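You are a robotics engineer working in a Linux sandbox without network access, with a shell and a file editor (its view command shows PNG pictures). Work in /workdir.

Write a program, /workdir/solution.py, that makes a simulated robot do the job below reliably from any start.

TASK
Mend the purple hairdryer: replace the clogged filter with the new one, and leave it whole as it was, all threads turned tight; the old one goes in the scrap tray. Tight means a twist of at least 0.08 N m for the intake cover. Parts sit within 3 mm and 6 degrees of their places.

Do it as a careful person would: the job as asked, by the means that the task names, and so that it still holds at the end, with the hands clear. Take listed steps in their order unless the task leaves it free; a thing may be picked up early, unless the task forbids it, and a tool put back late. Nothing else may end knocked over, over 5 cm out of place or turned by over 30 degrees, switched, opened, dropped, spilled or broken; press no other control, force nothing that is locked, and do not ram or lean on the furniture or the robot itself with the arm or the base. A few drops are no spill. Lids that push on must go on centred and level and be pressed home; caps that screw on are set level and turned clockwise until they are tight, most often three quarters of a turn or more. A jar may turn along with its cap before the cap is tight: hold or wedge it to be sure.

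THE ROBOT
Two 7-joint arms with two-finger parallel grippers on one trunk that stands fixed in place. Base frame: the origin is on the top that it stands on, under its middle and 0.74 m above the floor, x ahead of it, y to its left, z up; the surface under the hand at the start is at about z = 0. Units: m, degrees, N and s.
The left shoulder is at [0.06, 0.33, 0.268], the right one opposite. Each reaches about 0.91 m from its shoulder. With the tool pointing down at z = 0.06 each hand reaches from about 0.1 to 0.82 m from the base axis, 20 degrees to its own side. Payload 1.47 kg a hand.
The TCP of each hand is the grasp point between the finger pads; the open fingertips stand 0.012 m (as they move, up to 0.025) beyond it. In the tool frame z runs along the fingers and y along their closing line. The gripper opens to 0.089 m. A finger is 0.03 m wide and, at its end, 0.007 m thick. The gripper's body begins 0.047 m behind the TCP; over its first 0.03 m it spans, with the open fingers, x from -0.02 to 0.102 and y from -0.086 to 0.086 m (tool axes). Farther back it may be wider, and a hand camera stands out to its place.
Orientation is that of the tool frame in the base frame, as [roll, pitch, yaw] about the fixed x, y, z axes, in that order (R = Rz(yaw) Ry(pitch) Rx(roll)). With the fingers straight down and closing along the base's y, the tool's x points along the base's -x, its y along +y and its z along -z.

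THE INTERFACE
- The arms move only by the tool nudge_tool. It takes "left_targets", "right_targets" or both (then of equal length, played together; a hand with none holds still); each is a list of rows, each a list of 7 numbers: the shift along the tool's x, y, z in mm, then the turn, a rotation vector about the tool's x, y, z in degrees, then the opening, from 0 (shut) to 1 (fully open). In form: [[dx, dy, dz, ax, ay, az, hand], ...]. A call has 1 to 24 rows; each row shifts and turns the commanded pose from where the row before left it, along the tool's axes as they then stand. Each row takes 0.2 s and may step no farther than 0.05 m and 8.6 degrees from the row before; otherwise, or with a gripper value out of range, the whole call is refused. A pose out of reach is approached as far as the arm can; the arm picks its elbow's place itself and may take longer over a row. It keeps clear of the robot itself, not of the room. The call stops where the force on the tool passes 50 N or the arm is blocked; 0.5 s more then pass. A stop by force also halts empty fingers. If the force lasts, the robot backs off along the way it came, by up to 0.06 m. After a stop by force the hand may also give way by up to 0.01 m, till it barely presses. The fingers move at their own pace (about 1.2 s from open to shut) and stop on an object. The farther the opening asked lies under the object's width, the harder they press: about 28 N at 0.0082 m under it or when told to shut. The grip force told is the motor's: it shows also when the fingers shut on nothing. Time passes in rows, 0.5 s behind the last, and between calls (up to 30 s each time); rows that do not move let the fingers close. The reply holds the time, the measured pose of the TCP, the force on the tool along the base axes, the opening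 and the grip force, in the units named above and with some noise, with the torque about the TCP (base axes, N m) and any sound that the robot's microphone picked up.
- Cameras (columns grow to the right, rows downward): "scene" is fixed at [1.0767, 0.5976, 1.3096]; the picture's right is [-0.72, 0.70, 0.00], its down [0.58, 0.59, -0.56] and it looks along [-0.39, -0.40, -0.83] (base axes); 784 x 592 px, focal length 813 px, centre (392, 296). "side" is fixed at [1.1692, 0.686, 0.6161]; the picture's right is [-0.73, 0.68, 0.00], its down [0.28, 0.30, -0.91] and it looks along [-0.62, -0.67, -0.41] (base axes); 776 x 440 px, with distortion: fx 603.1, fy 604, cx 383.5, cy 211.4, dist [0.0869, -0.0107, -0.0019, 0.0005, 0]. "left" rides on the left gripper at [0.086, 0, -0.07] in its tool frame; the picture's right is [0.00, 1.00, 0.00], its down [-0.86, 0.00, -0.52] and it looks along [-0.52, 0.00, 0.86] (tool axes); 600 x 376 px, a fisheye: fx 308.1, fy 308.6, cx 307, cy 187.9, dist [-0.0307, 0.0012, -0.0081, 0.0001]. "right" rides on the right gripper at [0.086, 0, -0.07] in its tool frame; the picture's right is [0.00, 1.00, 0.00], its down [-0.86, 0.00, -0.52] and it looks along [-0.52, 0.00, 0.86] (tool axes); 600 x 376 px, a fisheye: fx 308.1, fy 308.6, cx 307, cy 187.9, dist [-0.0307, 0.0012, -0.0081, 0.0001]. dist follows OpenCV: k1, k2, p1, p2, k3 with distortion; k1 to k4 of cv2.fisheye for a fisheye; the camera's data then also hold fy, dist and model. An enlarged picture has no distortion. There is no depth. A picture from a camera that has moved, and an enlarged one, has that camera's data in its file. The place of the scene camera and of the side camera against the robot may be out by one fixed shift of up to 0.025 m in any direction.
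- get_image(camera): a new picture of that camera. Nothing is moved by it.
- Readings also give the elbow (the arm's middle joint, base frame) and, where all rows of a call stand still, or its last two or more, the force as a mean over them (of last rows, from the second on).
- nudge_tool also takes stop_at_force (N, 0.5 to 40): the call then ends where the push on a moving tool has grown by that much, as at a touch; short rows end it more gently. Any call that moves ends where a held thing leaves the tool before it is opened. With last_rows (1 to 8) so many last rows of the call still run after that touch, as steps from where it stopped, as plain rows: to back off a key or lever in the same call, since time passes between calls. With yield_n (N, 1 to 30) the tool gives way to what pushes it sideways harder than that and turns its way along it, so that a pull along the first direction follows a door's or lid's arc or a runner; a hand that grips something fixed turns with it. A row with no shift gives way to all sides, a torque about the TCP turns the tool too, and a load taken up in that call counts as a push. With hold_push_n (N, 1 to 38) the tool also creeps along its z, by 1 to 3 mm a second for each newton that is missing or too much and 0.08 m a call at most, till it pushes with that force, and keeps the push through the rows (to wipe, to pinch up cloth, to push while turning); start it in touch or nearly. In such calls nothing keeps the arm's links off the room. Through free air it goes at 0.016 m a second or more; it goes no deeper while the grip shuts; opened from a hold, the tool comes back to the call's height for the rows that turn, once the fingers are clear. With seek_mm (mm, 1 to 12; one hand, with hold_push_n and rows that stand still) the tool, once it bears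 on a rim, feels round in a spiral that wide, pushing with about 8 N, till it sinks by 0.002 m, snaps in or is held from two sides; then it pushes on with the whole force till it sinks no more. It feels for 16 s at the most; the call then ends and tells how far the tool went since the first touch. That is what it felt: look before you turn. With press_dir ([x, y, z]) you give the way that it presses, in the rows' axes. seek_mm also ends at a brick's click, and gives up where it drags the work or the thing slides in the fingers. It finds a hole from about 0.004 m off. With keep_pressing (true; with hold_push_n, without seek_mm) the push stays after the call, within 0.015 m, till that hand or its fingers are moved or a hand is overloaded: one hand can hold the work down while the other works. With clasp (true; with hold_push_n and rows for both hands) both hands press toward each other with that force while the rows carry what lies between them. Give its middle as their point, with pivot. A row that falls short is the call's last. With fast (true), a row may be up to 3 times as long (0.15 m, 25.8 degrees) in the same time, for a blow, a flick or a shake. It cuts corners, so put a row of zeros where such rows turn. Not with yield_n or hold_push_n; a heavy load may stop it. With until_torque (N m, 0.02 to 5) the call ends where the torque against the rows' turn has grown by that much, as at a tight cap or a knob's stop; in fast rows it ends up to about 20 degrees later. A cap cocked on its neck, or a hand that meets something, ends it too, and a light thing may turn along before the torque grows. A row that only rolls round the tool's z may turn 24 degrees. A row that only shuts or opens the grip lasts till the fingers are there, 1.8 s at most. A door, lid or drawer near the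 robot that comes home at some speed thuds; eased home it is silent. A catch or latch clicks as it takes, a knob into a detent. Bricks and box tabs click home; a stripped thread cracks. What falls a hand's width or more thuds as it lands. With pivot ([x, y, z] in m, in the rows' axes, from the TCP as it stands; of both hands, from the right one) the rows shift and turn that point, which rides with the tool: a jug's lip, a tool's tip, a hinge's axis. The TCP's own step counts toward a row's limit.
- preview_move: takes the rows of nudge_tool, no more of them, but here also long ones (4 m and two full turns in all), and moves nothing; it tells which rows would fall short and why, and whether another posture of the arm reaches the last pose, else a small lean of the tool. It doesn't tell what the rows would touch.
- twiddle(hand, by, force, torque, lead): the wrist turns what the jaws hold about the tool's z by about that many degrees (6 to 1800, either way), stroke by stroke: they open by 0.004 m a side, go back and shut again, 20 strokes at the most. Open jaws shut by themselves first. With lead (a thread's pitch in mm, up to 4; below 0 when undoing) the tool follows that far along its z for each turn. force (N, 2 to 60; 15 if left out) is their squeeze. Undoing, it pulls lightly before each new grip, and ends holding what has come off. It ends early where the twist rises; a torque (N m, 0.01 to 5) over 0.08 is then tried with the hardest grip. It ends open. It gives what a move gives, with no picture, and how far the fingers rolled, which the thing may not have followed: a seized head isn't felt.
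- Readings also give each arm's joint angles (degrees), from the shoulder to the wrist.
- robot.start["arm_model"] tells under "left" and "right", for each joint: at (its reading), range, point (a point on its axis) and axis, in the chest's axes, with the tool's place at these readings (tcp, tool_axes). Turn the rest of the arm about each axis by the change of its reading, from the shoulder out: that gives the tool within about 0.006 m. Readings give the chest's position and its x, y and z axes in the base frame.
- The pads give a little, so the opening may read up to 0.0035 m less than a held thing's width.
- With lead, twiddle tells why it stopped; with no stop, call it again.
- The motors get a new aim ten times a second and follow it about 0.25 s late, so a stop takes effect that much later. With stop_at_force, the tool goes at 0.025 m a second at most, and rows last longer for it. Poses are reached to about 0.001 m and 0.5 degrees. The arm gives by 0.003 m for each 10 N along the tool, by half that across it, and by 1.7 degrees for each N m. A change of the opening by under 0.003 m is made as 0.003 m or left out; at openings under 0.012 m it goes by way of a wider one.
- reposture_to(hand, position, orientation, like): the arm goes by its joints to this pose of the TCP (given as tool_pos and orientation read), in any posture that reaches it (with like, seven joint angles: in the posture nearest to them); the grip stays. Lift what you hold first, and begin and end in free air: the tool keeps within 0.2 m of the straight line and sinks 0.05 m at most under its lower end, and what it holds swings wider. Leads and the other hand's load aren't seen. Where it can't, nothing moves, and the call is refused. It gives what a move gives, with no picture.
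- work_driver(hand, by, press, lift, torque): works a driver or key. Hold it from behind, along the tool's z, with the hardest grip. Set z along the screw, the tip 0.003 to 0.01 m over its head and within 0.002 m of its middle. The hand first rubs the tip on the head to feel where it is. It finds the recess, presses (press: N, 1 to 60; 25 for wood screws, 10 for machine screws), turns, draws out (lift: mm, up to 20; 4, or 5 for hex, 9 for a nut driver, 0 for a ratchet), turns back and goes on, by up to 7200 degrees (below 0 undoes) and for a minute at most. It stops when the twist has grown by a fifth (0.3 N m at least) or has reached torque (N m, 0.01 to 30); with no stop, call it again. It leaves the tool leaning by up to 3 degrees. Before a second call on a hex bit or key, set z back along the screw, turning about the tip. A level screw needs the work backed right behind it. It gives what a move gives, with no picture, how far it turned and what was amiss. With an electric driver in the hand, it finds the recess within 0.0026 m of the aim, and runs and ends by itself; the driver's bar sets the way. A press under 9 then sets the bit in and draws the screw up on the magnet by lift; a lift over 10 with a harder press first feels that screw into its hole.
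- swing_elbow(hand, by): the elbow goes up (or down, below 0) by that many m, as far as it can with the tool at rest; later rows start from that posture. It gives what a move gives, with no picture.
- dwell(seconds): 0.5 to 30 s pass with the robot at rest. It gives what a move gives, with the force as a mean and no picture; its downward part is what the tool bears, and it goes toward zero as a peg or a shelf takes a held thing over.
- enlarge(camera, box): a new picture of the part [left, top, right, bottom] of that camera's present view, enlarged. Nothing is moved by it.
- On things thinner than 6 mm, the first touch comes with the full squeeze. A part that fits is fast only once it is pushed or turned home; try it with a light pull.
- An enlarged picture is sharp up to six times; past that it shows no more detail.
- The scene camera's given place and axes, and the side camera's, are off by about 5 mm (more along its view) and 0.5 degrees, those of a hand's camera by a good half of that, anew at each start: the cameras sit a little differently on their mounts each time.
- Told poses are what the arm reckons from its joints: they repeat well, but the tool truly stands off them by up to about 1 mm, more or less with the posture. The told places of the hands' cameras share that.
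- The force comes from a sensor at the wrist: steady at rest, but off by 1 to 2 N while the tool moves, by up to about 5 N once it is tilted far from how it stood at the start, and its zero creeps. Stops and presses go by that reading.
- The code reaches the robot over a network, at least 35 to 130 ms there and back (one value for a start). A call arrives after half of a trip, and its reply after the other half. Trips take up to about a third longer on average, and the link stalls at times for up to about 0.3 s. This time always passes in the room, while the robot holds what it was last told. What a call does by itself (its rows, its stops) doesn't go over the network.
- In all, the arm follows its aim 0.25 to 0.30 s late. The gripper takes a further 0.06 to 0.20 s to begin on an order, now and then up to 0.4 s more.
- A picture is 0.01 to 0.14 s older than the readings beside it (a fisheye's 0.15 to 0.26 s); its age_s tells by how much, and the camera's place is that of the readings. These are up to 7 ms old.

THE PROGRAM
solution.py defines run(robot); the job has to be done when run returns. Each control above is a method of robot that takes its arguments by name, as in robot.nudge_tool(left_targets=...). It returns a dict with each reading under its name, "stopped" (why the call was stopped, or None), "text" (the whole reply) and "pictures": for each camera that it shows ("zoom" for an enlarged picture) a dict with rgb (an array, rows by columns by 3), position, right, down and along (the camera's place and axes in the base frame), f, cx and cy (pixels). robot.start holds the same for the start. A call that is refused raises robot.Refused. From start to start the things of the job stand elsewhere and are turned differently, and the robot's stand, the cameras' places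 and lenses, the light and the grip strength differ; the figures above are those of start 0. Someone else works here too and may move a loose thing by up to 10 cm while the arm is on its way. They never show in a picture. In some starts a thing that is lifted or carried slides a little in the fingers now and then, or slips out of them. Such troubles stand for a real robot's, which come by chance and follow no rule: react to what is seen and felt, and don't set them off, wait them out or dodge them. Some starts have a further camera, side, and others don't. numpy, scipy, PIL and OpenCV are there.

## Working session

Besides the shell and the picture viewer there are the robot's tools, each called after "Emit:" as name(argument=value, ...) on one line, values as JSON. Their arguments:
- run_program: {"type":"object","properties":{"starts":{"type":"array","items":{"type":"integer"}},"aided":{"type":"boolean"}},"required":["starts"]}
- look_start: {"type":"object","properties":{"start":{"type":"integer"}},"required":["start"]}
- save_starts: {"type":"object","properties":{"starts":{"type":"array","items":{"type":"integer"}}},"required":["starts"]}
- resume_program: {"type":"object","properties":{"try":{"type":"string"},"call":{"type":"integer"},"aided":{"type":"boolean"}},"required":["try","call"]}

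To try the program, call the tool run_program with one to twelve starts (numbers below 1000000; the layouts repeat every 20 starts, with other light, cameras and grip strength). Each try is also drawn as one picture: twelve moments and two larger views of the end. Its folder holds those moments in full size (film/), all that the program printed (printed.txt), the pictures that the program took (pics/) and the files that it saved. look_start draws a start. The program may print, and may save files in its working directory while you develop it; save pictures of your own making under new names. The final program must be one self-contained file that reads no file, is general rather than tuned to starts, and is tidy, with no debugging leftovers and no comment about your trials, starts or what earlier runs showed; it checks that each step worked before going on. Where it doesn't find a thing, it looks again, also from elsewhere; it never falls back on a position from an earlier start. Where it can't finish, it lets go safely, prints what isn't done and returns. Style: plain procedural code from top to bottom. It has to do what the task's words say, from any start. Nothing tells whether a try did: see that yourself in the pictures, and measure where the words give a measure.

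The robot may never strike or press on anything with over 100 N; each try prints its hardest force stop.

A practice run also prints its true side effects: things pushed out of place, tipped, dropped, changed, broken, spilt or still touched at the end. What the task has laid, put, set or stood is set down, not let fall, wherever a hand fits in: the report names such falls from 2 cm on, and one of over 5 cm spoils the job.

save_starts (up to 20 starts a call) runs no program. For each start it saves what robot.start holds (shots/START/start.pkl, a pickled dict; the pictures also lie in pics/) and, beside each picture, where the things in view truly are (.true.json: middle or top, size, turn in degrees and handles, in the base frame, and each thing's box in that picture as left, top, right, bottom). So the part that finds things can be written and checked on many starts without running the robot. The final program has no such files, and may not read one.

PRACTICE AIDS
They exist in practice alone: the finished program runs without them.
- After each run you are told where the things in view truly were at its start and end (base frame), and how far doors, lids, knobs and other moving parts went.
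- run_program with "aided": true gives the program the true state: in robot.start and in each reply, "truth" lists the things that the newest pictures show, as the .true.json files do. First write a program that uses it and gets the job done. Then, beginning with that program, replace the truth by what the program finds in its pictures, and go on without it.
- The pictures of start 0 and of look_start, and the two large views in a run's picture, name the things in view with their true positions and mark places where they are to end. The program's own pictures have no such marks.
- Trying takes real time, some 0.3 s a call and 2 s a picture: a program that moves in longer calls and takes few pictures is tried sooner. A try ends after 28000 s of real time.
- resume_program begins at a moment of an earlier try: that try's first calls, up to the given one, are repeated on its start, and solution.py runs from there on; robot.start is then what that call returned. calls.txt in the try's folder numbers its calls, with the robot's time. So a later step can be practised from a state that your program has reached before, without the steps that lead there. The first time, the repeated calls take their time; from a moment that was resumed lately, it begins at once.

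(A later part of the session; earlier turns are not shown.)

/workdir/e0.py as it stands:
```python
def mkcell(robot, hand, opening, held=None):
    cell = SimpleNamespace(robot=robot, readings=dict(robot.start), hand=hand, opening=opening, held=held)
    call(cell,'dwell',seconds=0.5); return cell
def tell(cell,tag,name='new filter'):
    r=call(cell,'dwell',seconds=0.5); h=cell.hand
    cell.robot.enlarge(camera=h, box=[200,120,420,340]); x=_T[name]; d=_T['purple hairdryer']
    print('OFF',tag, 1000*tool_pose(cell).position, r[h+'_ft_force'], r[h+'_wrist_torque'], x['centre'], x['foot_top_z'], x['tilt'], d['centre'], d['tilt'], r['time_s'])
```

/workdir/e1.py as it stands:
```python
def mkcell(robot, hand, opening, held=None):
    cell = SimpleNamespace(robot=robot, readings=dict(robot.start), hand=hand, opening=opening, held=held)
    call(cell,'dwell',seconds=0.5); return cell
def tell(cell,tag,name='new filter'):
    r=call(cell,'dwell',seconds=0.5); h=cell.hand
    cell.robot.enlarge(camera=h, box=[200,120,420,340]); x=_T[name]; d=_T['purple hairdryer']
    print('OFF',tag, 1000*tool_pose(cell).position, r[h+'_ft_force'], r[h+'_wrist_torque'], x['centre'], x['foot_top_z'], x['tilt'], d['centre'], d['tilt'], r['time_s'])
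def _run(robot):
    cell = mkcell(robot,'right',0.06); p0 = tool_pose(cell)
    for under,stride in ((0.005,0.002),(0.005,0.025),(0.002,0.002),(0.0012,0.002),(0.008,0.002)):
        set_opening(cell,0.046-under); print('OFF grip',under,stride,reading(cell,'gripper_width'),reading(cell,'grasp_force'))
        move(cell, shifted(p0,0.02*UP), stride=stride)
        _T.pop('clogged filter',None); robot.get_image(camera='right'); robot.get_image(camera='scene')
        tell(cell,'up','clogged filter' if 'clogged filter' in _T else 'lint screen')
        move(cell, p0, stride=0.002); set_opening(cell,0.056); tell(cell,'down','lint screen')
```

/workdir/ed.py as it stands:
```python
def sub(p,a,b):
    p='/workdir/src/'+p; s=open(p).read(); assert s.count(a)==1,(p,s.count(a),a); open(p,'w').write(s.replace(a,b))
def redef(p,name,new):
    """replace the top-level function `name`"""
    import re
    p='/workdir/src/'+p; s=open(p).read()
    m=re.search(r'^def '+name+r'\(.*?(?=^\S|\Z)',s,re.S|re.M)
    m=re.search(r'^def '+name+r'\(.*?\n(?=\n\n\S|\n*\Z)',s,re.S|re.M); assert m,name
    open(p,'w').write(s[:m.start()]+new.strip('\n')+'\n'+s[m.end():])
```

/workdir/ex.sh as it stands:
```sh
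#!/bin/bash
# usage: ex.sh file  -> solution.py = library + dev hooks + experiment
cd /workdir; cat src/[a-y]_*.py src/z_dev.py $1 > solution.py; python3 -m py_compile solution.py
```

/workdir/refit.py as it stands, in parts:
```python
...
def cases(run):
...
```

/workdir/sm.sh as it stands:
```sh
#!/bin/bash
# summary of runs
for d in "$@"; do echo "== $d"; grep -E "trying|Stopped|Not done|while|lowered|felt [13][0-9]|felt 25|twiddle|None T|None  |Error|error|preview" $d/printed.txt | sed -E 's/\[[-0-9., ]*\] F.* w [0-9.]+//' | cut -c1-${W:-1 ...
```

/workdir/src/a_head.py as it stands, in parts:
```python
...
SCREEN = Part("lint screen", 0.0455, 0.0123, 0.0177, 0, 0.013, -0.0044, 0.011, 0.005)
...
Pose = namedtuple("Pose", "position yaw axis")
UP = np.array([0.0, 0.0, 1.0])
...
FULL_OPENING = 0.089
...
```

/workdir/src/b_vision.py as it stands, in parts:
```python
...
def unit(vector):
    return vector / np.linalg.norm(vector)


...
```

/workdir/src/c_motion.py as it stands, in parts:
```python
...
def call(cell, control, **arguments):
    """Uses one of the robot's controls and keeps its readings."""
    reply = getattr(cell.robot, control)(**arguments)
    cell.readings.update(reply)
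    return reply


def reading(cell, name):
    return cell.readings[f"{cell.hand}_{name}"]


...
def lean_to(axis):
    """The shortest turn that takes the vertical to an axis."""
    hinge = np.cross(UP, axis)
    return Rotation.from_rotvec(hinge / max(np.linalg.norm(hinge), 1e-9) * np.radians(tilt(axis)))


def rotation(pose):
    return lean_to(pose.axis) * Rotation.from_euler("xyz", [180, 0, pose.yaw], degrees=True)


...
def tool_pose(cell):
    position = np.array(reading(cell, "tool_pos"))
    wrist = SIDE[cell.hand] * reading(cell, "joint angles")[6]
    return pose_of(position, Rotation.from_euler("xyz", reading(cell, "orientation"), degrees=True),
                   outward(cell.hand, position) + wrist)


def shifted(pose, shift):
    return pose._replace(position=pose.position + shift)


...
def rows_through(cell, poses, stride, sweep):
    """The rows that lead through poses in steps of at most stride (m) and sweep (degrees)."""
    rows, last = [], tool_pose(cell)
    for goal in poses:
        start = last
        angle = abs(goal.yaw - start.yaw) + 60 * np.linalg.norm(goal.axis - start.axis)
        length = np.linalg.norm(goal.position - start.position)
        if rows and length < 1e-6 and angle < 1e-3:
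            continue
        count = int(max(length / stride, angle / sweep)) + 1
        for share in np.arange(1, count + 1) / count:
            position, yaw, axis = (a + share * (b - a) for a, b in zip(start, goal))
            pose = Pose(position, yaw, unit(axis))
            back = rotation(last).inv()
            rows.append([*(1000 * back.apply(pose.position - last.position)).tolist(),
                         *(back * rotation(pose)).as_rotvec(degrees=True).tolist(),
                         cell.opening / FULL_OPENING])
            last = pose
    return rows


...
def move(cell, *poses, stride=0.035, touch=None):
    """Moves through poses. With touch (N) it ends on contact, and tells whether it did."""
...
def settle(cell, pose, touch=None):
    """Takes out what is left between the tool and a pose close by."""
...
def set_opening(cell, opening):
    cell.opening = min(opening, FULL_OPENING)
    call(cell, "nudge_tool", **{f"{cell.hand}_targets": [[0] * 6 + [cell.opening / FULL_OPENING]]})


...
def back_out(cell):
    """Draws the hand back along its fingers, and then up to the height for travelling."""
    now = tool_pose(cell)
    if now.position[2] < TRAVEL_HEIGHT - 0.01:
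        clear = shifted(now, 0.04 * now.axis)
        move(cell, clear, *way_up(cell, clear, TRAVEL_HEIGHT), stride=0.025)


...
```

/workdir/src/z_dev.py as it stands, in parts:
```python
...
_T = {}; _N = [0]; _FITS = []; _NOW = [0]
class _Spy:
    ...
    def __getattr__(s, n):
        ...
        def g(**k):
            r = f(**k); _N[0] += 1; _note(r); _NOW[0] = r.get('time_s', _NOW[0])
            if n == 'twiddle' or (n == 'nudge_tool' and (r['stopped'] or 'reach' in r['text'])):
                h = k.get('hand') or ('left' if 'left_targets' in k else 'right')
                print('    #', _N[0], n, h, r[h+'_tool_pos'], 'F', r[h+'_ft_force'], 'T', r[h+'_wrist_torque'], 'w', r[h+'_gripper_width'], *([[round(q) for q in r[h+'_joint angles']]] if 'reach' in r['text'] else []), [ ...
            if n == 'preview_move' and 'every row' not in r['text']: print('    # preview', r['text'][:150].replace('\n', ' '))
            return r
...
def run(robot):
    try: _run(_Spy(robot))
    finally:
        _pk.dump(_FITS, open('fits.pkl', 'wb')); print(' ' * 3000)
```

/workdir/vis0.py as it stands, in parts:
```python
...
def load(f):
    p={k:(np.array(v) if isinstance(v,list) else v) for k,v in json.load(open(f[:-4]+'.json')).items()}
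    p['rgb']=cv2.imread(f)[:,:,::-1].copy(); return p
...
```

```bash
cd /workdir; W=120 ./sm.sh runs/022_start* | grep -v -E "preview|come off" | awk '{k=$0; if (k==p) c++; else {if(c>0) print "   x" c+1; print; c=0}; p=k}' | cut -c1-120
```

```text
== runs/022_start10
    lowered intake cover [444.2 -68.8  36.5] 3.3
    lowered lint screen [336.2  -8.8  16.3] 3.6
    lowered clogged filter [172. 134.  30.] -0.6
  trying again: the left hand was stopped: stopped in row 6 (left hand): the held thing left the tool; the commanded pos
    lowered new filter [553.1  63.4 181.4] None
    felt 15 181.1 -6.8
    lowered lint screen [553.5  63.4 183.5] None
    lowered intake cover [553.5  63.4 187.9] 4.3
    # 281 twiddle left  ['fingers rolled: 532.0', 'strokes: 6', 'stopped: the twist at the wrist rose to the torque aske
== runs/022_start11
    lowered intake cover [505.1 -71.7  36.5] 4.2
    lowered lint screen [361.1 -51.7  16.3] 3.3
    lowered clogged filter [156.  -4.  30.] -0.1
    lowered new filter [553.4  64.4 181.7] 4.3
    felt 15 181.2 -7.0
    lowered lint screen [554.   63.7 183.8] -0.4
    lowered intake cover [554.   63.7 188.2] 11.1
    lowered intake cover [555.2  63.7 188.2] 25.2
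    lowered intake cover [552.8  63.7 188.2] 4.6
    # 277 twiddle left  ['fingers rolled: 529.0', 'strokes: 6', 'stopped: the twist at the wrist rose to the torque aske
== runs/022_start12
    lowered intake cover [445.8 -79.6  36.5] 4.1
    lowered lint screen [337.8 -19.6  16.3] 3.9
    lowered clogged filter [158. 166.  30.] 0.2
    lowered new filter [554.5  64.9 182.4] None
    felt 15 182.0 -6.9
    lowered lint screen [554.9  64.  184.5] None
    lowered intake cover [554.9  64.  188.9] 4.9
    # 271 twiddle left  ['fingers rolled: 532.0', 'strokes: 6', 'stopped: the twist at the wrist rose to the torque aske
== runs/022_start13
    lowered intake cover [ 366.3 -285.8   36.5] 3.5
    lowered lint screen [ 454.3 -377.8   16.3] 3.0
    lowered clogged filter [154.3 -45.8  30. ] 3.4
  trying again: the right hand fell short of its aim
   x2
    lowered clogged filter [ 86. 168.  30.] 1.8
    lowered new filter [ 367.3 -134.5  181.6] None
    felt 15 181.1 -7.0
    lowered lint screen [ 367.  -134.1  183.7] None
    lowered intake cover [ 367.  -134.1  188.1] 4.5
    # 394 twiddle right  ['fingers rolled: 522.0', 'strokes: 6', 'stopped: the twist at the wrist rose to the torque ask
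== runs/022_start14
    lowered intake cover [ 436.2 -285.2   36.5] 3.8
    lowered lint screen [216.2 -73.2  16.3] 3.8
    lowered clogged filter [126. 108.  30.] 0.4
    167 273s new filter None T [566, -292, 21] tilt 0 0.5s
  trying again: the new filter is no longer where it was
    172 280s new filter None T [566, -292, 21] tilt 0 0.6s
    lowered new filter [ 436.6 -133.8  182.2] None
    felt 15 182.0 -6.7
    lowered lint screen [ 437.4 -133.4  184.3] None
    lowered intake cover [ 437.4 -133.4  188.7] 4.5
    # 278 twiddle right  ['fingers rolled: 537.0', 'strokes: 6', 'stopped: the twist at the wrist rose to the torque ask
== runs/022_start15
    lowered intake cover [ 381.4 -309.3   36.5] 2.4
  trying again: the right hand was stopped: stopped in row 7 (right hand): the held thing left the tool; the commanded p
    lowered lint screen [ 509.4 -337.3   16.3] 18.8
   x2
    185 274s lint screen None T [509, -337, 252] tilt 1 0.5s
    lowered lint screen [ 509.4 -337.3   16.3] 18.7
    lowered lint screen [217.4 -73.3  16.3] 18.8
    lowered lint screen [ 509.4 -337.3   16.3] 18.7
    lowered lint screen [ 509.4 -337.3   16.3] 19.0
    lowered lint screen [ 509.4 -337.3   16.3] 18.6
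    lowered lint screen [ 509.4 -337.3   16.3] 18.3
    lowered lint screen [ 509.4 -337.3   16.3] 18.6
    lowered lint screen [ 509.4 -337.3   16.3] 18.7
   x2
Stopped, because too many attempts have failed.
Not done: lift off the lint screen; lay the clogged filter in the scrap tray; put in the new filter; put back the lint s
== runs/022_start3
    lowered intake cover [500.5 223.5  36.5] -4.1
    lowered lint screen [504.5 -72.5  16.3] 2.9
    lowered clogged filter [154. 134.  30.] -0.4
    lowered new filter [553.2  63.3 181.7] None
    felt 15 181.0 -7.2
    lowered lint screen [554.1  62.3 183.8] None
    lowered intake cover [554.1  62.3 188.2] 10.2
    lowered intake cover [555.3  62.3 188.2] 10.9
    lowered intake cover [552.9  62.3 188.2] 9.4
    lowered intake cover [554.7  63.4 188.2] 11.7
    lowered intake cover [553.5  61.3 188.2] 10.0
    lowered intake cover [553.5  63.4 188.2] 4.5
    # 315 twiddle left  ['fingers rolled: 542.0', 'strokes: 6', 'stopped: the twist at the wrist rose to the torque aske
== runs/022_start5
    lowered intake cover [548.7 223.8  36.5] -4.4
    lowered lint screen [444.7 -76.2  16.3] 3.0
    lowered clogged filter [156.  94.  30.] -0.6
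    lowered new filter [552.7  64.  181.8] None
    felt 15 181.5 -6.8
    lowered lint screen [553.4  63.7 183.9] None
    lowered intake cover [553.4  63.7 188.3] 4.1
    # 263 twiddle left  ['fingers rolled: 540.0', 'strokes: 5', 'stopped: the twist at the wrist rose to the torque aske
== runs/022_start8
    lowered intake cover [445.1 -68.4  36.5] 3.4
    lowered lint screen [337.1  11.6  16.3] 3.2
    lowered clogged filter [160.  -6.  30.] -0.3
    168 265s new filter None T [756, 77, 21] tilt 0 0.6s
  trying again: the new filter is no longer where it was
    173 270s new filter None T [756, 77, 21] tilt 0 0.6s
  trying again: the left hand was stopped: stopped in row 9 (left hand): the held thing left the tool; the commanded pos
    lowered new filter [553.7  64.3 181.9] None
    felt 15 181.7 -6.7
    lowered lint screen [554.1  63.8 184. ] 6.2
    lowered lint screen [555.3  63.8 184. ] 5.1
    lowered lint screen [552.9  63.8 184. ] 5.0
    lowered lint screen [554.7  64.8 184. ] 4.3
    felt 15 183.4 -5.0
    lowered intake cover [554.1  63.8 188.4] 4.5
    # 362 twiddle left  ['fingers rolled: 534.0', 'strokes: 5', 'stopped: the twist at the wrist rose to the torque aske
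== runs/022_start9
    lowered intake cover [ 366.5 -287.2   36.5] 3.8
  trying again: the right hand was stopped: stopped in row 6 (right hand): the held thing left the tool; the commanded p
    lowered lint screen [374.5  92.8  16.3] 11.6
    lowered lint screen [374.5  92.8  16.3] 11.3
    lowered lint screen [374.5  92.8  16.3] 11.2
    192 306s lint screen None T [374, 95, 22] tilt 0 0.2s
  trying again: the lint screen is no longer where it was
    200 318s lint screen None T [374, 95, 22] tilt 0 0.2s
  trying again: the lint screen is no longer where it was
    208 329s lint screen None T [374, 95, 22] tilt 0 0.2s
  trying again: the lint screen is no longer where it was
    216 341s lint screen None T [374, 95, 22] tilt 0 0.2s
  trying again: the lint screen is no longer where it was
    224 352s lint screen None T [374, 95, 22] tilt 0 0.2s
  trying again: the lint screen is no longer where it was
    232 363s lint screen None T [374, 95, 22] tilt 0 0.2s
  trying again: the lint screen is no longer where it was
    240 374s lint screen None T [374, 95, 22] tilt 0 0.2s
  trying again: the lint screen is no longer where it was
    248 385s lint screen None T [374, 95, 22] tilt 0 0.2s
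  trying again: the lint screen is no longer where it was
Stopped, because too many attempts have failed.
Not done: lift off the lint screen; lay the clogged filter in the scrap tray; put in the new filter; put back the lint s
```

```bash
cd /workdir; sed -n '/Done: unscrew/,$p' runs/022_start15/printed.txt | head -24 | cut -c1-190; echo; sed -n '/Done: unscrew/,$p' runs/022_start9/printed.txt | head -14 | cut -c1-190;  sed -n '/Done: unscrew/,$p' runs/022_start9/printed.txt | sed -n '28,36p' | cut -c1-190; grep -B3 -A6 "held thing" runs/022_start10/printed.txt runs/022_start8/printed.txt | grep -v preview | cut -c22-210
```

```text
Done: unscrew the intake cover
    104 186s lint screen [ 436.8 -133.8  183.5] tilt 0.1 n 90 q 0.99 T [436, -134, 178] tilt 0 err [ 0.8  0.2 -0.5] 0.2s
    107 187s lint screen [ 437.  -134.   182.9] tilt 0.4 n 90 q 0.99 T [436, -134, 178] tilt 0 err [ 1.   0.  -1.1] 0.1s
    111 192s lint screen [ 437.2 -133.9  182.8] tilt 0.3 n 90 q 0.99 T [436, -134, 178] tilt 0 err [ 1.2  0.1 -1.2] 0.1s
    # 117 nudge_tool right [0.437, -0.1345, 0.2702] F [-0.1, 0.0, -0.1] T [-0.01, -0.02, -0.01] w 0.0392 ['stopped in row 7 (right hand): the held thing left the tool; the commanded pose is 
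  trying again: the right hand was stopped: stopped in row 7 (right hand): the held thing left the tool; the commanded pose is now the measured one
    121 203s lint screen [ 436.3 -133.   183.6] tilt 0.1 n 90 q 0.99 T [435, -133, 178] tilt 0 err [ 1.3 -0.  -0.4] 0.2s
    124 204s lint screen [ 436.5 -133.2  183. ] tilt 0.1 n 90 q 0.99 T [435, -133, 178] tilt 0 err [ 1.5 -0.2 -1. ] 0.1s
    128 209s lint screen [ 436.3 -133.5  182.6] tilt 0.1 n 90 q 0.99 T [435, -133, 178] tilt 0 err [ 1.3 -0.5 -1.4] 0.1s
    136 220s lint screen [ 510.4 -337.4  256.7] tilt 1.4 n 62 q 0.52 T [510, -337, 252] tilt 0 err [ 0.4 -0.4 -1.3] 0.5s
    139 223s lint screen [ 510.  -337.3   42.5] tilt 0.3 n 90 q 0.99 T [509, -337, 38] tilt 0 err [ 1.  -0.3 -1.5] 0.1s
    # 143 nudge_tool right [0.509, -0.3378, 0.0479] F [-0.2, -0.2, 1.1] T [0.03, -0.06, 0.0] w 0.0458 ['TOUCH']
    lowered lint screen [ 509.4 -337.3   16.3] 18.8
    148 233s lint screen [ 510.1 -337.1   35.3] tilt 0.8 n 90 q 0.99 T [509, -337, 30] tilt 0 err [ 1.1 -0.1 -0.7] 0.2s
    151 236s lint screen [ 510.1 -337.3   34.9] tilt 0.0 n 90 q 0.99 T [509, -337, 30] tilt 0 err [ 1.1 -0.3 -1.1] 0.1s
    155 240s lint screen [ 510.1 -337.6   34.6] tilt 0.1 n 90 q 0.99 T [509, -337, 30] tilt 0 err [ 1.1 -0.6 -1.4] 0.1s
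    161 247s lint screen [ 511.6 -337.7  256.9] tilt 0.9 n 65 q 0.55 T [511, -337, 252] tilt 0 err [ 0.6 -0.7 -1.1] 0.5s
    164 250s lint screen [ 508.1 -336.    41.9] tilt 0.9 n 90 q 0.99 T [507, -336, 37] tilt 1 err [ 1.1 -0.  -1.1] 0.1s
    # 166 nudge_tool right [0.5079, -0.3375, 0.0479] F [-0.3, 0.0, 0.2] T [0.0, -0.03, -0.01] w 0.0455 ['TOUCH']
    lowered lint screen [ 509.4 -337.3   16.3] 18.8
    171 259s lint screen [ 509.1 -337.1   34.7] tilt 0.7 n 90 q 0.99 T [508, -337, 30] tilt 0 err [ 1.1 -0.1 -1.3] 0.2s
    174 262s lint screen [ 509.1 -337.5   34.7] tilt 0.3 n 89 q 0.98 T [508, -337, 30] tilt 0 err [ 1.1 -0.5 -1.3] 0.1s
    178 267s lint screen [ 508.9 -337.4   34.9] tilt 0.2 n 90 q 0.99 T [508, -337, 30] tilt 0 err [ 0.9 -0.4 -1.1] 0.1s
    185 274s lint screen None T [509, -337, 252] tilt 1 0.5s

Done: unscrew the intake cover
    99 195s lint screen [ 366.7 -135.7  184.3] tilt 0.2 n 88 q 0.96 T [366, -134, 178] tilt 0 err [ 0.7 -1.7  0.3] 0.1s
    102 197s lint screen [ 366.7 -135.8  183.4] tilt 0.7 n 90 q 0.99 T [366, -134, 178] tilt 0 err [ 0.7 -1.8 -0.6] 0.1s
    106 202s lint screen [ 366.  -134.7  184.5] tilt 0.7 n 69 q 0.61 T [366, -134, 178] tilt 0 err [ 0.  -0.7  0.5] 0.4s
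    # 110 nudge_tool right [0.3664, -0.1349, 0.2698] F [-0.1, 0.2, 0.1] T [-0.02, -0.02, 0.01] w 0.04 ['stopped in row 6 (right hand): the held thing left the tool; the commanded pose is now
  trying again: the right hand was stopped: stopped in row 6 (right hand): the held thing left the tool; the commanded pose is now the measured one
    114 211s lint screen [ 365.9 -134.9  184.3] tilt 0.4 n 90 q 0.99 T [365, -134, 178] tilt 0 err [ 0.9 -0.9  0.3] 0.2s
    117 213s lint screen [ 365.9 -135.2  183.5] tilt 0.8 n 90 q 0.99 T [365, -134, 178] tilt 0 err [ 0.9 -1.2 -0.5] 0.1s
    121 218s lint screen [ 365.7 -134.6  184.3] tilt 0.7 n 70 q 0.62 T [365, -134, 178] tilt 0 err [ 0.7 -0.6  0.3] 0.4s
    129 229s lint screen [374.7  92.3 256.4] tilt 1.0 n 90 q 0.99 T [374, 94, 251] tilt 1 err [ 0.7 -1.7 -0.6] 0.1s
    132 232s lint screen [374.9  91.9  42.3] tilt 0.9 n 90 q 0.99 T [374, 93, 37] tilt 1 err [ 0.9 -1.1 -0.7] 0.1s
    # 136 nudge_tool right [0.3754, 0.0945, 0.0414] F [0.0, 0.3, 0.4] T [-0.08, 0.01, 0.01] w 0.0461 ['TOUCH']
    lowered lint screen [374.5  92.8  16.3] 11.6
    141 244s lint screen [374.8  93.5  28.2] tilt 0.4 n 89 q 0.98 T [374, 95, 22] tilt 0 err [ 0.8 -1.5  0.2] 0.2s
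    189 302s lint screen [374.9  93.5  28.4] tilt 31.4 n 90 q 0.99 T [374, 95, 22] tilt 0 err [ 0.9 -1.5  0.4] 0.2s
    192 306s lint screen None T [374, 95, 22] tilt 0 0.2s
  trying again: the lint screen is no longer where it was
    197 314s lint screen [374.8  93.4  28.4] tilt 31.2 n 87 q 0.95 T [374, 95, 22] tilt 0 err [ 0.8 -1.6  0.4] 0.2s
    200 318s lint screen None T [374, 95, 22] tilt 0 0.2s
  trying again: the lint screen is no longer where it was
    205 325s lint screen [374.8  93.5  28.9] tilt 31.4 n 90 q 0.99 T [374, 95, 22] tilt 0 err [ 0.8 -1.5  0.9] 0.1s
    208 329s lint screen None T [374, 95, 22] tilt 0 0.2s
  trying again: the lint screen is no longer where it was
ted.txt-    165 270s new filter [694.1  77.1  34.8] tilt 0.2 n 217 q 0.49 T [694, 79, 21] tilt 0 err [ 0.1 -1.9  0.8] 0.7s
ted.txt-    168 275s new filter [694.   78.1  33.5] tilt 0.6 n 248 q 0.57 T [694, 79, 21] tilt 0 err [ 0.  -0.9 -0.5] 0.5s
ted.txt-    172 280s new filter [693.9  78.2  32.6] tilt 0.8 n 247 q 0.64 T [694, 79, 21] tilt 0 err [-0.1 -0.8 -1.4] 0.5s
ted.txt:    # 177 nudge_tool left [0.5539, 0.0643, 0.2966] F [0.3, 0.4, 0.0] T [-0.05, 0.06, 0.0] w 0.034 ['heard: thud', 'stopped in row 6 (left hand): the held thing left the tool; the co
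ted.txt:  trying again: the left hand was stopped: stopped in row 6 (left hand): the held thing left the tool; the commanded pose is now the measured one
ted.txt-    181 292s new filter [731.1  75.1  35.4] tilt 0.2 n 163 q 0.38 T [731, 76, 21] tilt 0 err [ 0.1 -0.9  1.4] 0.7s
ted.txt-    184 296s new filter [731.3  75.   33.7] tilt 0.7 n 240 q 0.54 T [731, 76, 21] tilt 0 err [ 0.3 -1.  -0.3] 0.5s
ted.txt-    188 302s new filter [731.   74.8  33.3] tilt 0.6 n 246 q 0.61 T [731, 76, 21] tilt 0 err [-0.  -1.2 -0.7] 0.5s
ted.txt-    196 312s fan hub [552.5  64.  153.2] tilt 0.2 n 90 q 0.99 T [492, 64, 93] tilt 0 0.1s
ted.txt-    197 312s new filter [552.5  62.5 278.3] tilt 1.1 n 259 q 0.52 T [553, 64, 266] tilt 1 err [-0.5 -1.5 -1.7] 0.7s
ted.txt-    200 315s new filter [553.6  62.4 198.3] tilt 0.3 n 255 q 0.54 T [553, 64, 186] tilt 0 err [ 0.6 -1.6 -0.7] 0.7s

ed.txt-    199 287s new filter [756.3  75.9  34.5] tilt 0.6 n 214 q 0.51 T [756, 77, 21] tilt 0 err [ 0.3 -1.1  0.5] 0.6s
ed.txt-    203 292s new filter [756.3  75.7  33.5] tilt 0.9 n 222 q 0.49 T [756, 77, 21] tilt 0 err [ 0.3 -1.3 -0.5] 0.6s
ed.txt:    # 208 nudge_tool left [0.718, 0.0896, 0.2135] F [-0.1, 0.0, -0.3] T [-0.01, -0.02, 0.0] w 0.0343 ['heard: thud', 'stopped in row 9 (left hand): the held thing left the tool; the 
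ed.txt:  trying again: the left hand was stopped: stopped in row 9 (left hand): the held thing left the tool; the commanded pose is now the measured one
ed.txt-    213 307s new filter [778.3 102.   35.4] tilt 0.3 n 192 q 0.42 T [779, 102, 21] tilt 180 err [-0.7 -0.   1.4] 0.8s
```

```bash
cd /workdir; sed -n 155,160p runs/022_start15/calls.txt; cat e0.py > e1.py; cat >> e1.py <<'E'
def _run(robot):
    cell = mkcell(robot,'right',0.07); p0 = tool_pose(cell)
    def state(tag):
        _T.pop('clogged filter',None); robot.get_image(camera='right'); robot.get_image(camera='scene')
        x=_T.get('clogged filter'); s=_T['lint screen']
        print('OFF',tag,'filter',x and (x['centre'],x['tilt'],x.get('turn')),'screen',s['centre'],s['tilt'],reading(cell,'ft_force'),reading(cell,'gripper_width'),reading(cell,'grasp_force'))
    def test(tag):
        move(cell, shifted(p0,0.02*UP), stride=0.003); state(tag); move(cell, shifted(p0,0.0005*UP), stride=0.003)
    set_opening(cell,0.0405); test('plain')
    move(cell, shifted(p0,-0.002*UP)); move(cell, shifted(p0,-0.002*UP)._replace(yaw=p0.yaw+40)); state('twisted'); move(cell, shifted(p0,-0.002*UP)); test('twist')
    move(cell, shifted(p0,-0.002*UP)); move(cell, shifted(p0,np.array([0.006,0,-0.002])),stride=0.002); state('dragged'); move(cell, shifted(p0,-0.002*UP),stride=0.002); test('drag')
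    y=rotation(p0).apply([0,1,0])
    move(cell, Pose(p0.position+0.001*UP,p0.yaw,unit(UP+0.15*y))); state('leant'); move(cell,p0); test('lean')
    move(cell, shifted(p0,0.01*UP)); g=cell.opening/FULL_OPENING
    call(cell,'nudge_tool',right_targets=[[0,0,-50,0,0,0,g],[0,0,48,0,0,0,g],[0,0,-50,0,0,0,g],[0,0,48,0,0,0,g],[0,0,-30,0,0,0,g],[0,0,0,0,0,0,g]],fast=True); state('shake')
E
./ex.sh e1.py
```

```text
155 240.5 s enlarge
156 242.6 s nudge_tool
157 245.8 s nudge_tool
158 246.0 s preview_move
159 247.2 s nudge_tool
160 247.3 s get_image
```

Emit:
resume_program(try="runs/022_start15", call=156, aided=true)

```text
start 15: the program ran to its end; ended at 280 s after 36 calls; force stops 0; side effects: dr screen is still touched; picture: runs/023_start15/film.png
truly, at the start (base frame, m): new filter middle [0.547, -0.223, 0.021], turned 135.0 degrees; intake cover middle [0.436, -0.133, 0.173], turned 135.0 degrees; scrap top [0.135, 0.105, 0.004], turned 165.0 degrees; purple hairdryer middle [0.393, -0.09, 0.093], turned 135.0 degrees; dryer service board middle [0.391, -0.223, 0.004], turned 135.0 degrees; dryer holder middle [0.405, -0.102, 0.07], turned 135.0 degrees
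truly, at the end (base frame, m): new filter middle [0.547, -0.223, 0.021], turned 135.0 degrees; lint screen middle [0.51, -0.338, 0.074], turned 106.0 degrees; intake cover middle [0.38, -0.309, 0.024], turned -55.0 degrees; clogged filter middle [0.511, -0.338, 0.065], turned 106.0 degrees; scrap top [0.135, 0.105, 0.004], turned 165.0 degrees; dryer service board middle [0.391, -0.223, 0.004], turned 135.0 degrees; purple hairdryer middle [0.393, -0.091, 0.093], turned 135.0 degrees; dryer holder middle [0.405, -0.102, 0.07], turned 135.0 degrees; dryer leaflet middle [0.36, -0.574, 0.133], turned 135.0 degrees
```

```bash
cd /workdir; grep OFF runs/023_start15/printed.txt | cut -c1-200
```

```text
OFF plain filter ([0.511, -0.338, 0.041], 0, None) screen [0.511, -0.338, 0.05] 0 [-0.4, 0.0, -0.4] 0.0455 15.8
OFF twisted filter ([0.513, -0.337, 0.021], 0, None) screen [0.512, -0.338, 0.03] 0 [-0.5, 0.2, 6.4] 0.0455 17.1
OFF twist filter ([0.509, -0.338, 0.036], 0, None) screen [0.508, -0.338, 0.045] 0 [-0.2, 0.0, -0.2] 0.0455 16.4
OFF dragged filter ([0.518, -0.338, 0.021], 0, None) screen [0.517, -0.337, 0.03] 0 [-2.4, 0.2, 5.6] 0.0455 16.6
OFF drag filter ([0.508, -0.338, 0.037], 1, None) screen [0.507, -0.338, 0.046] 1 [-0.6, 0.4, -0.2] 0.0455 16.4
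OFF leant filter ([0.508, -0.338, 0.023], 9, None) screen [0.509, -0.337, 0.032] 9 [0.5, -0.2, 1.8] 0.0455 16.4
OFF lean filter ([0.511, -0.337, 0.041], 0, None) screen [0.511, -0.337, 0.05] 0 [0.2, 0.1, -0.1] 0.0455 16.3
OFF shake filter ([0.511, -0.338, 0.065], 0, None) screen [0.51, -0.338, 0.074] 0 [-0.1, 0.4, -0.3] 0.0455 16.1
```

```bash
cd /workdir; python3 - <<'E'
from ed import *
sub('z_dev.py',"if n == 'twiddle' or (n == 'nudge_tool' and (r['stopped'] or 'reach' in r['text'])):","if n == 'twiddle' or (n in ('nudge_tool', 'dwell') and (r['stopped'] or 'reach' in r['text'] or 'heard' in r['text'])):")
E
cat e0.py > e1.py; cat >> e1.py <<'E'
def _run(robot):
    cell = mkcell(robot,'right',0.07); p0 = tool_pose(cell)
    def state(tag):
        _T.pop('clogged filter',None); robot.get_image(camera='right'); robot.get_image(camera='scene')
        x=_T.get('clogged filter'); s=_T['lint screen']
        print('OFF',tag,'filter',x and (x['centre'],x['tilt']),'screen',s['centre'],s['tilt'],reading(cell,'ft_force'),reading(cell,'gripper_width'),reading(cell,'grasp_force'), tool_pose(cell).position*1000)
    for depth in (0.005,0.008,0.012,0.016):
        move(cell,p0); set_opening(cell,0.03)
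        move(cell, shifted(p0,-depth*UP), stride=0.002); state(('pressed',depth))
        move(cell, shifted(p0,0.02*UP), stride=0.003); state('up')
        move(cell, shifted(p0,-0.02*UP), stride=0.001,touch=2); set_opening(cell,0.06)
E
./ex.sh e1.py
```

```text
(no output)
```

Emit:
resume_program(try="runs/022_start15", call=156, aided=true)

```text
start 15: the program crashed; ended at 287 s after 34 calls; force stops 0; side effects: dr screen is still touched; picture: runs/024_start15/film.png
truly, at the start (base frame, m): new filter middle [0.547, -0.223, 0.021], turned 135.0 degrees; intake cover middle [0.436, -0.133, 0.173], turned 135.0 degrees; scrap top [0.135, 0.105, 0.004], turned 165.0 degrees; purple hairdryer middle [0.393, -0.09, 0.093], turned 135.0 degrees; dryer service board middle [0.391, -0.223, 0.004], turned 135.0 degrees; dryer holder middle [0.405, -0.102, 0.07], turned 135.0 degrees
truly, at the end (base frame, m): new filter middle [0.547, -0.223, 0.021], turned 135.0 degrees; lint screen middle [0.514, -0.34, 0.029], turned 100.0 degrees; intake cover middle [0.38, -0.309, 0.024], turned -55.0 degrees; clogged filter middle [0.513, -0.34, 0.02], turned 102.0 degrees; scrap top [0.135, 0.105, 0.004], turned 165.0 degrees; dryer service board middle [0.391, -0.223, 0.004], turned 135.0 degrees; dryer holder middle [0.405, -0.102, 0.07], turned 135.0 degrees; purple hairdryer middle [0.393, -0.091, 0.093], turned 135.0 degrees; dryer leaflet middle [0.36, -0.574, 0.133], turned 135.0 degrees
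                                                                                                                                                                                                                                                                                                                                                                                                                                                                                                                                                                                                                                                                                                                                                                                                                                                                                                                                                                                                                                                                                                                                                                                                                                                                                                                                                                                                                                                                                                                                                                                                                                                                                                                                                                                                                                                                                            
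Traceback (most recent call last):
  File "solution.py", line 1319, in run
    try: _run(_Spy(robot))
         ~~~~^^^^^^^^^^^^^
  File "solution.py", line 1337, in _run
    move(cell, shifted(p0,-depth*UP), stride=0.002); state(('pressed',depth))
    ~~~~^^^^^^^^^^^^^^^^^^^^^^^^^^^^^^^^^^^^^^^^^^^
  File "solution.py", line 599, in move
    raise Setback(f"the {cell.hand} hand fell short of its aim")
<run_path>.Setback: the right hand fell short of its aim
```

```bash
cd /workdir; grep -E "OFF|heard" runs/024_start15/printed.txt | cut -c1-200
```

```text
OFF ('pressed', 0.005) filter ([0.513, -0.338, 0.021], 0) screen [0.512, -0.338, 0.03] 0 [-3.6, 0.2, 10.2] 0.0455 27.7 [ 511.3 -337.2   47.2]
OFF up filter ([0.51, -0.338, 0.036], 0) screen [0.509, -0.338, 0.045] 0 [-0.3, -0.1, -0.2] 0.0455 28.3 [ 508.9 -337.5   62.9]
OFF ('pressed', 0.008) filter ([0.513, -0.338, 0.021], 0) screen [0.512, -0.338, 0.029] 0 [-4.2, 0.0, 13.9] 0.0455 27.8 [ 511.8 -336.9   46.6]
OFF up filter ([0.51, -0.339, 0.034], 0) screen [0.509, -0.339, 0.043] 0 [-0.4, 0.1, -0.4] 0.0455 27.7 [ 508.5 -337.6   60.5]
OFF ('pressed', 0.012) filter ([0.513, -0.339, 0.021], 0) screen [0.513, -0.339, 0.03] 0 [-2.9, 0.9, 12.1] 0.0455 27.7 [ 512.3 -337.4   42.6]
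OFF up filter ([0.51, -0.339, 0.039], 1) screen [0.509, -0.339, 0.048] 1 [-0.4, 0.0, -0.5] 0.0455 28.0 [ 508.8 -337.5   61.3]
```

```bash
cd /workdir; sed -i "s/print(' ' \* 3000)/print('\\\\n' * 2500)/" src/z_dev.py; cat e0.py > e1.py; cat >> e1.py <<'E'
def _run(robot):
    cell = mkcell(robot,'right',0.07); p0 = tool_pose(cell)
    def state(tag):
        _T.pop('clogged filter',None); robot.get_image(camera='right'); robot.get_image(camera='scene')
        x=_T.get('clogged filter'); s=_T['lint screen']
        print('OFF',tag,'filter',x and (x['centre'],x['tilt']),'screen',s['centre'],s['tilt'],reading(cell,'ft_force'),reading(cell,'gripper_width'),reading(cell,'grasp_force'), tool_pose(cell).position*1000)
    for op in (0.0458,0.0455,0.0452,0.0449,0.0445):
        set_opening(cell,0.052); set_opening(cell,op); call(cell,'dwell',seconds=1)
        move(cell, shifted(p0,0.012*UP), stride=0.003); state(('up',op))
        move(cell, p0, stride=0.002)
    print('OFF',_T['lint screen'],_T['clogged filter'])
E
./ex.sh e1.py
```

```text
(no output)
```

Emit:
resume_program(try="runs/022_start15", call=156, aided=true)

```text
start 15: the program ran to its end; ended at 284 s after 36 calls; force stops 0; side effects: dr screen is still touched; picture: runs/025_start15/film.png
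truly, at the start (base frame, m): new filter middle [0.547, -0.223, 0.021], turned 135.0 degrees; intake cover middle [0.436, -0.133, 0.173], turned 135.0 degrees; scrap top [0.135, 0.105, 0.004], turned 165.0 degrees; purple hairdryer middle [0.393, -0.09, 0.093], turned 135.0 degrees; dryer service board middle [0.391, -0.223, 0.004], turned 135.0 degrees; dryer holder middle [0.405, -0.102, 0.07], turned 135.0 degrees
truly, at the end (base frame, m): new filter middle [0.547, -0.223, 0.021], turned 135.0 degrees; lint screen middle [0.51, -0.337, 0.03], turned 106.0 degrees; intake cover middle [0.38, -0.309, 0.024], turned -55.0 degrees; clogged filter middle [0.511, -0.338, 0.021], turned 106.0 degrees; scrap top [0.135, 0.105, 0.004], turned 165.0 degrees; dryer service board middle [0.391, -0.223, 0.004], turned 135.0 degrees; dryer holder middle [0.405, -0.102, 0.07], turned 135.0 degrees; purple hairdryer middle [0.392, -0.091, 0.093], turned 135.0 degrees; dryer leaflet middle [0.36, -0.574, 0.133], turned 135.0 degrees
```

```bash
cd /workdir; grep -E "OFF|heard" runs/025_start15/printed.txt | cut -c1-700
```

```text
OFF ('up', 0.0458) filter ([0.511, -0.338, 0.021], 0) screen [0.51, -0.338, 0.03] 0 [-0.2, 0.4, -0.3] 0.0458 0.1 [ 510.1 -337.2   59.3]
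OFF ('up', 0.0455) filter ([0.511, -0.338, 0.033], 0) screen [0.51, -0.338, 0.042] 0 [-0.3, 0.2, 0.1] 0.0458 1.3 [ 509.7 -337.5   59.6]
OFF ('up', 0.0452) filter ([0.511, -0.338, 0.032], 0) screen [0.51, -0.338, 0.041] 0 [0.0, 0.2, -0.2] 0.0458 2.1 [ 509.8 -337.4   59.1]
OFF ('up', 0.0449) filter ([0.511, -0.338, 0.033], 1) screen [0.51, -0.338, 0.042] 1 [-0.3, 0.3, -0.6] 0.0455 3.2 [ 510.1 -337.7   59.4]
OFF ('up', 0.0445) filter ([0.512, -0.337, 0.032], 0) screen [0.511, -0.337, 0.041] 0 [0.0, 0.2, -0.2] 0.0455 17.7 [ 510.6 -337.    59.1]
OFF {'name': 'lint screen', 'centre': [0.51, -0.337, 0.03], 'size': [0.046, 0.046, 0.012], 'yaw': 106.0, 'tilt': 0, 'foot_top_z': [0.024, 0.036], 'n': 36} {'name': 'clogged filter', 'centre': [0.511, -0.338, 0.021], 'size': [0.039, 0.039, 0.026], 'yaw': 106.0, 'tilt': 0, 'foot_top_z': [0.008, 0.034], 'n': 36}
```

```bash
cd /workdir; python3 - <<'E'
import refit,cv2,numpy as np
out=[]
for f,p,part,guess,half,sunk,old,tr,T in refit.cases('runs/022_start8'):
    if part.name=='new filter' and tr and old and np.linalg.norm(p['position']-old.top)<0.17:
        im=cv2.resize(p['rgb'],(400,400)); cv2.putText(im,f[-8:-5]+' tilt '+str(tr['tilt']),(5,25),0,0.8,(255,255,0),2); out.append(im)
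out=out[:8]; out+=[0*out[0]]*(8-len(out))
cv2.imwrite('m.png',np.vstack([np.hstack(out[:4]),np.hstack(out[4:8])])[...,::-1])
E
```

```text
(no output)
```

View /workdir/m.png

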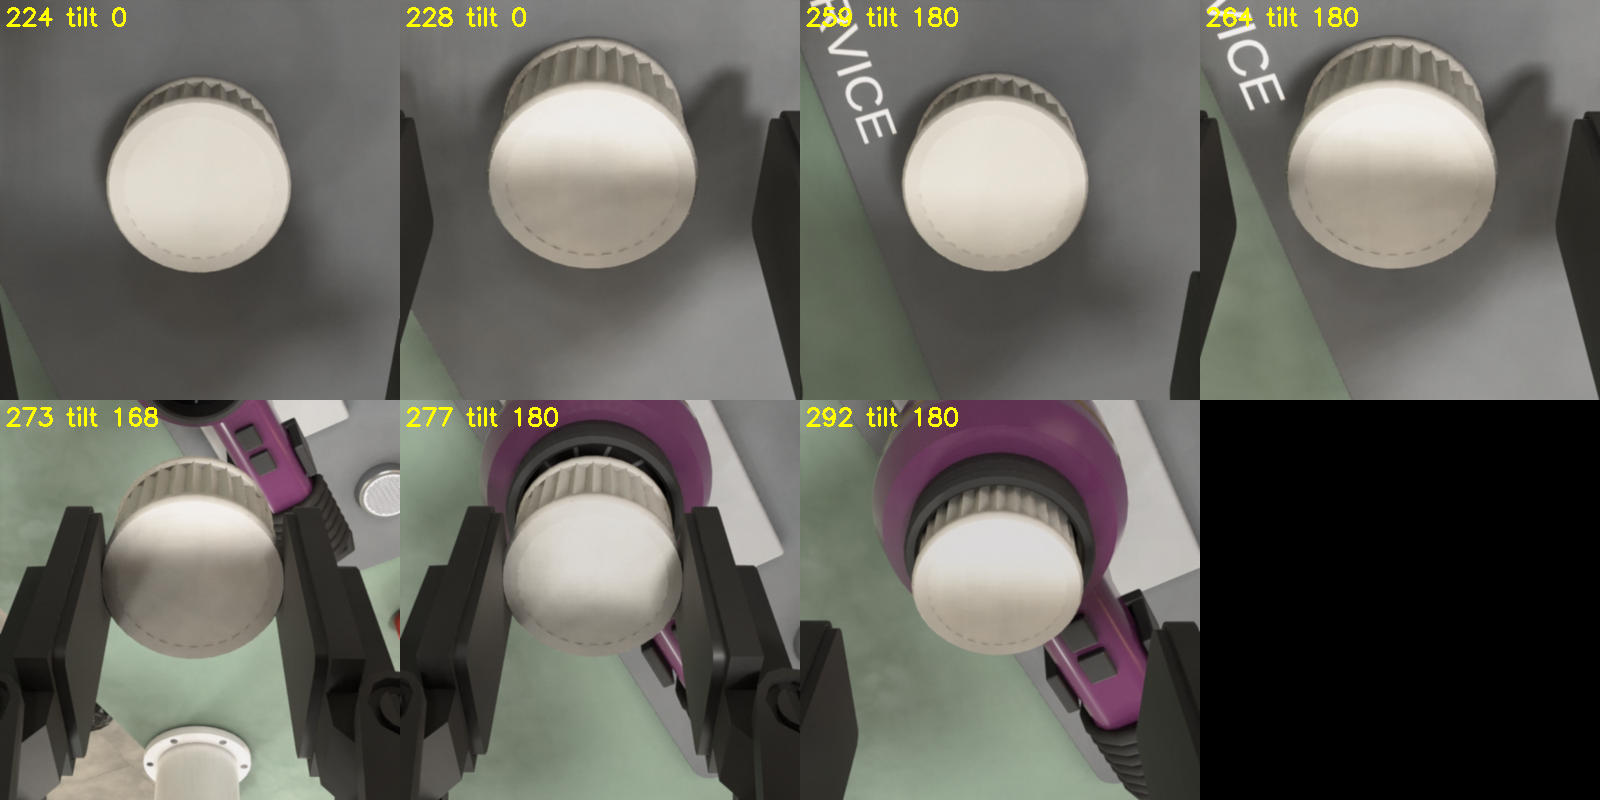

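```bash
cd /workdir; python3 - <<'E'
import pickle
s=pickle.load(open('shots/0/start.pkl','rb'))
for h in ('left','right'):
    m=s['arm_model'][h]; js=m['joints'] if isinstance(m,dict) and 'joints' in m else m
    print(h,[j['range'] for j in js] if isinstance(js,list) else js.keys())
E
cat e0.py > e1.py; cat >> e1.py <<'E'
def _run(robot):
    cell = mkcell(robot,'right',0.07)
    def state(tag):
        robot.get_image(camera='scene'); robot.get_image(camera=cell.hand)
        x=_T.get('clogged filter'); s=_T['lint screen']
        print('OFF',tag,'filter',x and (x['centre'],x['tilt']),'screen',s['centre'],s['tilt'],reading(cell,'ft_force'),reading(cell,'gripper_width'),reading(cell,'grasp_force'), tool_pose(cell).position*1000, np.round(reading(cell,'joint angles')))
    set_opening(cell,0.03); cell.held=SCREEN; back_out(cell)
    M=np.array([0.42,0,0.36]); Y=np.array([0,1.,0])
    pr=Pose(M-(0.013+0.0283)*Y,90,-Y)
    move(cell, Pose(M-0.12*Y,90,UP), shifted(pr,-0.03*Y), pr); settle(cell,pr); state('giver')
    cell.hand='left'; cell.opening=0.06
    pl=Pose(M+0.0135*Y,0,Y)
    move(cell, Pose(M+0.2*Y,0,UP), shifted(pl,0.08*Y)); state('taker near')
    move(cell, shifted(pl,0.03*Y)); state('taker nearer')
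    move(cell, pl, stride=0.005); settle(cell,pl); state('taker in')
    set_opening(cell,0.028); state('shut')
    for i in range(10):
        call(cell,'nudge_tool',left_targets=[[0,0,-2.5,0,0,0,cell.opening/FULL_OPENING]]); call(cell,'dwell',seconds=0.5); state(i)
E
./ex.sh e1.py
```

```text
left dict_keys(['at', 'range', 'point', 'axis', 'slides', 'tcp', 'tool_axes'])
right dict_keys(['at', 'range', 'point', 'axis', 'slides', 'tcp', 'tool_axes'])
```

Emit:
resume_program(try="runs/022_start15", call=156, aided=true)

```text
start 15: the program crashed; ended at 248 s after 4 calls; force stops 0; side effects: dr screen is still touched; picture: runs/026_start15/film.png
truly, at the start (base frame, m): new filter middle [0.547, -0.223, 0.021], turned 135.0 degrees; intake cover middle [0.436, -0.133, 0.173], turned 135.0 degrees; scrap top [0.135, 0.105, 0.004], turned 165.0 degrees; purple hairdryer middle [0.393, -0.09, 0.093], turned 135.0 degrees; dryer service board middle [0.391, -0.223, 0.004], turned 135.0 degrees; dryer holder middle [0.405, -0.102, 0.07], turned 135.0 degrees
truly, at the end (base frame, m): new filter middle [0.547, -0.223, 0.021], turned 135.0 degrees; lint screen middle [0.51, -0.338, 0.253], turned 107.0 degrees; intake cover middle [0.38, -0.309, 0.024], turned -55.0 degrees; clogged filter middle [0.511, -0.339, 0.244], turned 107.0 degrees; scrap top [0.135, 0.105, 0.004], turned 165.0 degrees; purple hairdryer middle [0.393, -0.091, 0.093], turned 135.0 degrees; dryer service board middle [0.391, -0.223, 0.004], turned 135.0 degrees; dryer leaflet middle [0.36, -0.574, 0.133], turned 135.0 degrees; dryer holder middle [0.405, -0.102, 0.07], turned 135.0 degrees


















































































































































































































































































































































































































































































































































































































































































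






























































































































































































































































































































































































































































































































































































































































































































Traceback (most recent call last):
  File "solution.py", line 1319, in run
    try: _run(_Spy(robot))
         ~~~~^^^^^^^^^^^^^
  File "solution.py", line 1338, in _run
    move(cell, Pose(M-0.12*Y,90,UP), shifted(pr,-0.03*Y), pr); settle(cell,pr); state('giver')
    ~~~~^^^^^^^^^^^^^^^^^^^^^^^^^^^^^^^^^^^^^^^^^^^^^^^^^^^^^
  File "solution.py", line 593, in move
    reply = call(cell, "nudge_tool", **{f"{cell.hand}_targets": rows[first:first + 24]}, **stop)
  File "solution.py", line 497, in call
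    reply = getattr(cell.robot, control)(**arguments)
  File "solution.py", line 1285, in g
    r = f(**k); _N[0] += 1; _note(r); _NOW[0] = r.get('time_s', _NOW[0])
Refused: row 12 steps farther than a row can; nothing moved
```

```bash
cd /workdir; grep -E "OFF|#" runs/026_start15/printed.txt | cut -c1-300
```

```text
(no output)
```

```bash
cd /workdir; python3 - <<'E'
from ed import *
sub('c_motion.py','''        angle = abs(goal.yaw - start.yaw) + 60 * np.linalg.norm(goal.axis - start.axis)
''','''        leans = [lean_to(pose.axis).as_rotvec(degrees=True) for pose in (start, goal)]
        angle = abs(goal.yaw - start.yaw) + np.linalg.norm(leans[1] - leans[0])
''')
sub('c_motion.py','''            position, yaw, axis = (a + share * (b - a) for a, b in zip(start, goal))
            pose = Pose(position, yaw, unit(axis))
''','''            position, yaw, lean = (a + share * (b - a) for a, b in zip(
                (*start[:2], leans[0]), (*goal[:2], leans[1])))
            pose = Pose(position, yaw, Rotation.from_rotvec(lean, degrees=True).apply(UP))
''')
sub('z_dev.py',"""    try: _run(_Spy(robot))
""","""    try: _run(_Spy(robot)); print('\\n' * 2500)
""")
sub('z_dev.py',"; print('\\n' * 2500)\n    finally:\n        _pk.dump(_FITS, open('fits.pkl', 'wb')); print('\\n' * 2500)","; print('\\n' * 2500)\n    finally:\n        _pk.dump(_FITS, open('fits.pkl', 'wb'))")
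import pickle
s=pickle.load(open('shots/0/start.pkl','rb'))
for h in ('left','right'): print(s['arm_model'][h]['range'])
E
./ex.sh e1.py
```

```text
[[-175.0, 175.0], [-116.0, 118.0], [-175.0, 175.0], [-3.0, 181.0], [-175.0, 175.0], [-95.0, 178.0], [-175.0, 175.0]]
[[-175.0, 175.0], [-116.0, 118.0], [-175.0, 175.0], [-3.0, 181.0], [-175.0, 175.0], [-95.0, 178.0], [-175.0, 175.0]]
```

Emit:
resume_program(try="runs/022_start15", call=156, aided=true)

```text
start 15: the program ran to its end; ended at 292 s after 64 calls; force stops 0; side effects: dr worn is still touched; dr screen is still touched; picture: runs/027_start15/film.png
truly, at the start (base frame, m): new filter middle [0.547, -0.223, 0.021], turned 135.0 degrees; intake cover middle [0.436, -0.133, 0.173], turned 135.0 degrees; scrap top [0.135, 0.105, 0.004], turned 165.0 degrees; purple hairdryer middle [0.393, -0.09, 0.093], turned 135.0 degrees; dryer service board middle [0.391, -0.223, 0.004], turned 135.0 degrees; dryer holder middle [0.405, -0.102, 0.07], turned 135.0 degrees
truly, at the end (base frame, m): new filter middle [0.547, -0.223, 0.021], turned 135.0 degrees; lint screen middle [0.42, -0.024, 0.36], turned -178.0 degrees; intake cover middle [0.38, -0.309, 0.024], turned -55.0 degrees; clogged filter middle [0.421, 0.009, 0.361], turned -178.0 degrees; scrap top [0.135, 0.105, 0.004], turned 165.0 degrees; purple hairdryer middle [0.393, -0.091, 0.093], turned 135.0 degrees; dryer holder middle [0.405, -0.102, 0.07], turned 135.0 degrees; dryer service board middle [0.391, -0.223, 0.004], turned 135.0 degrees
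```

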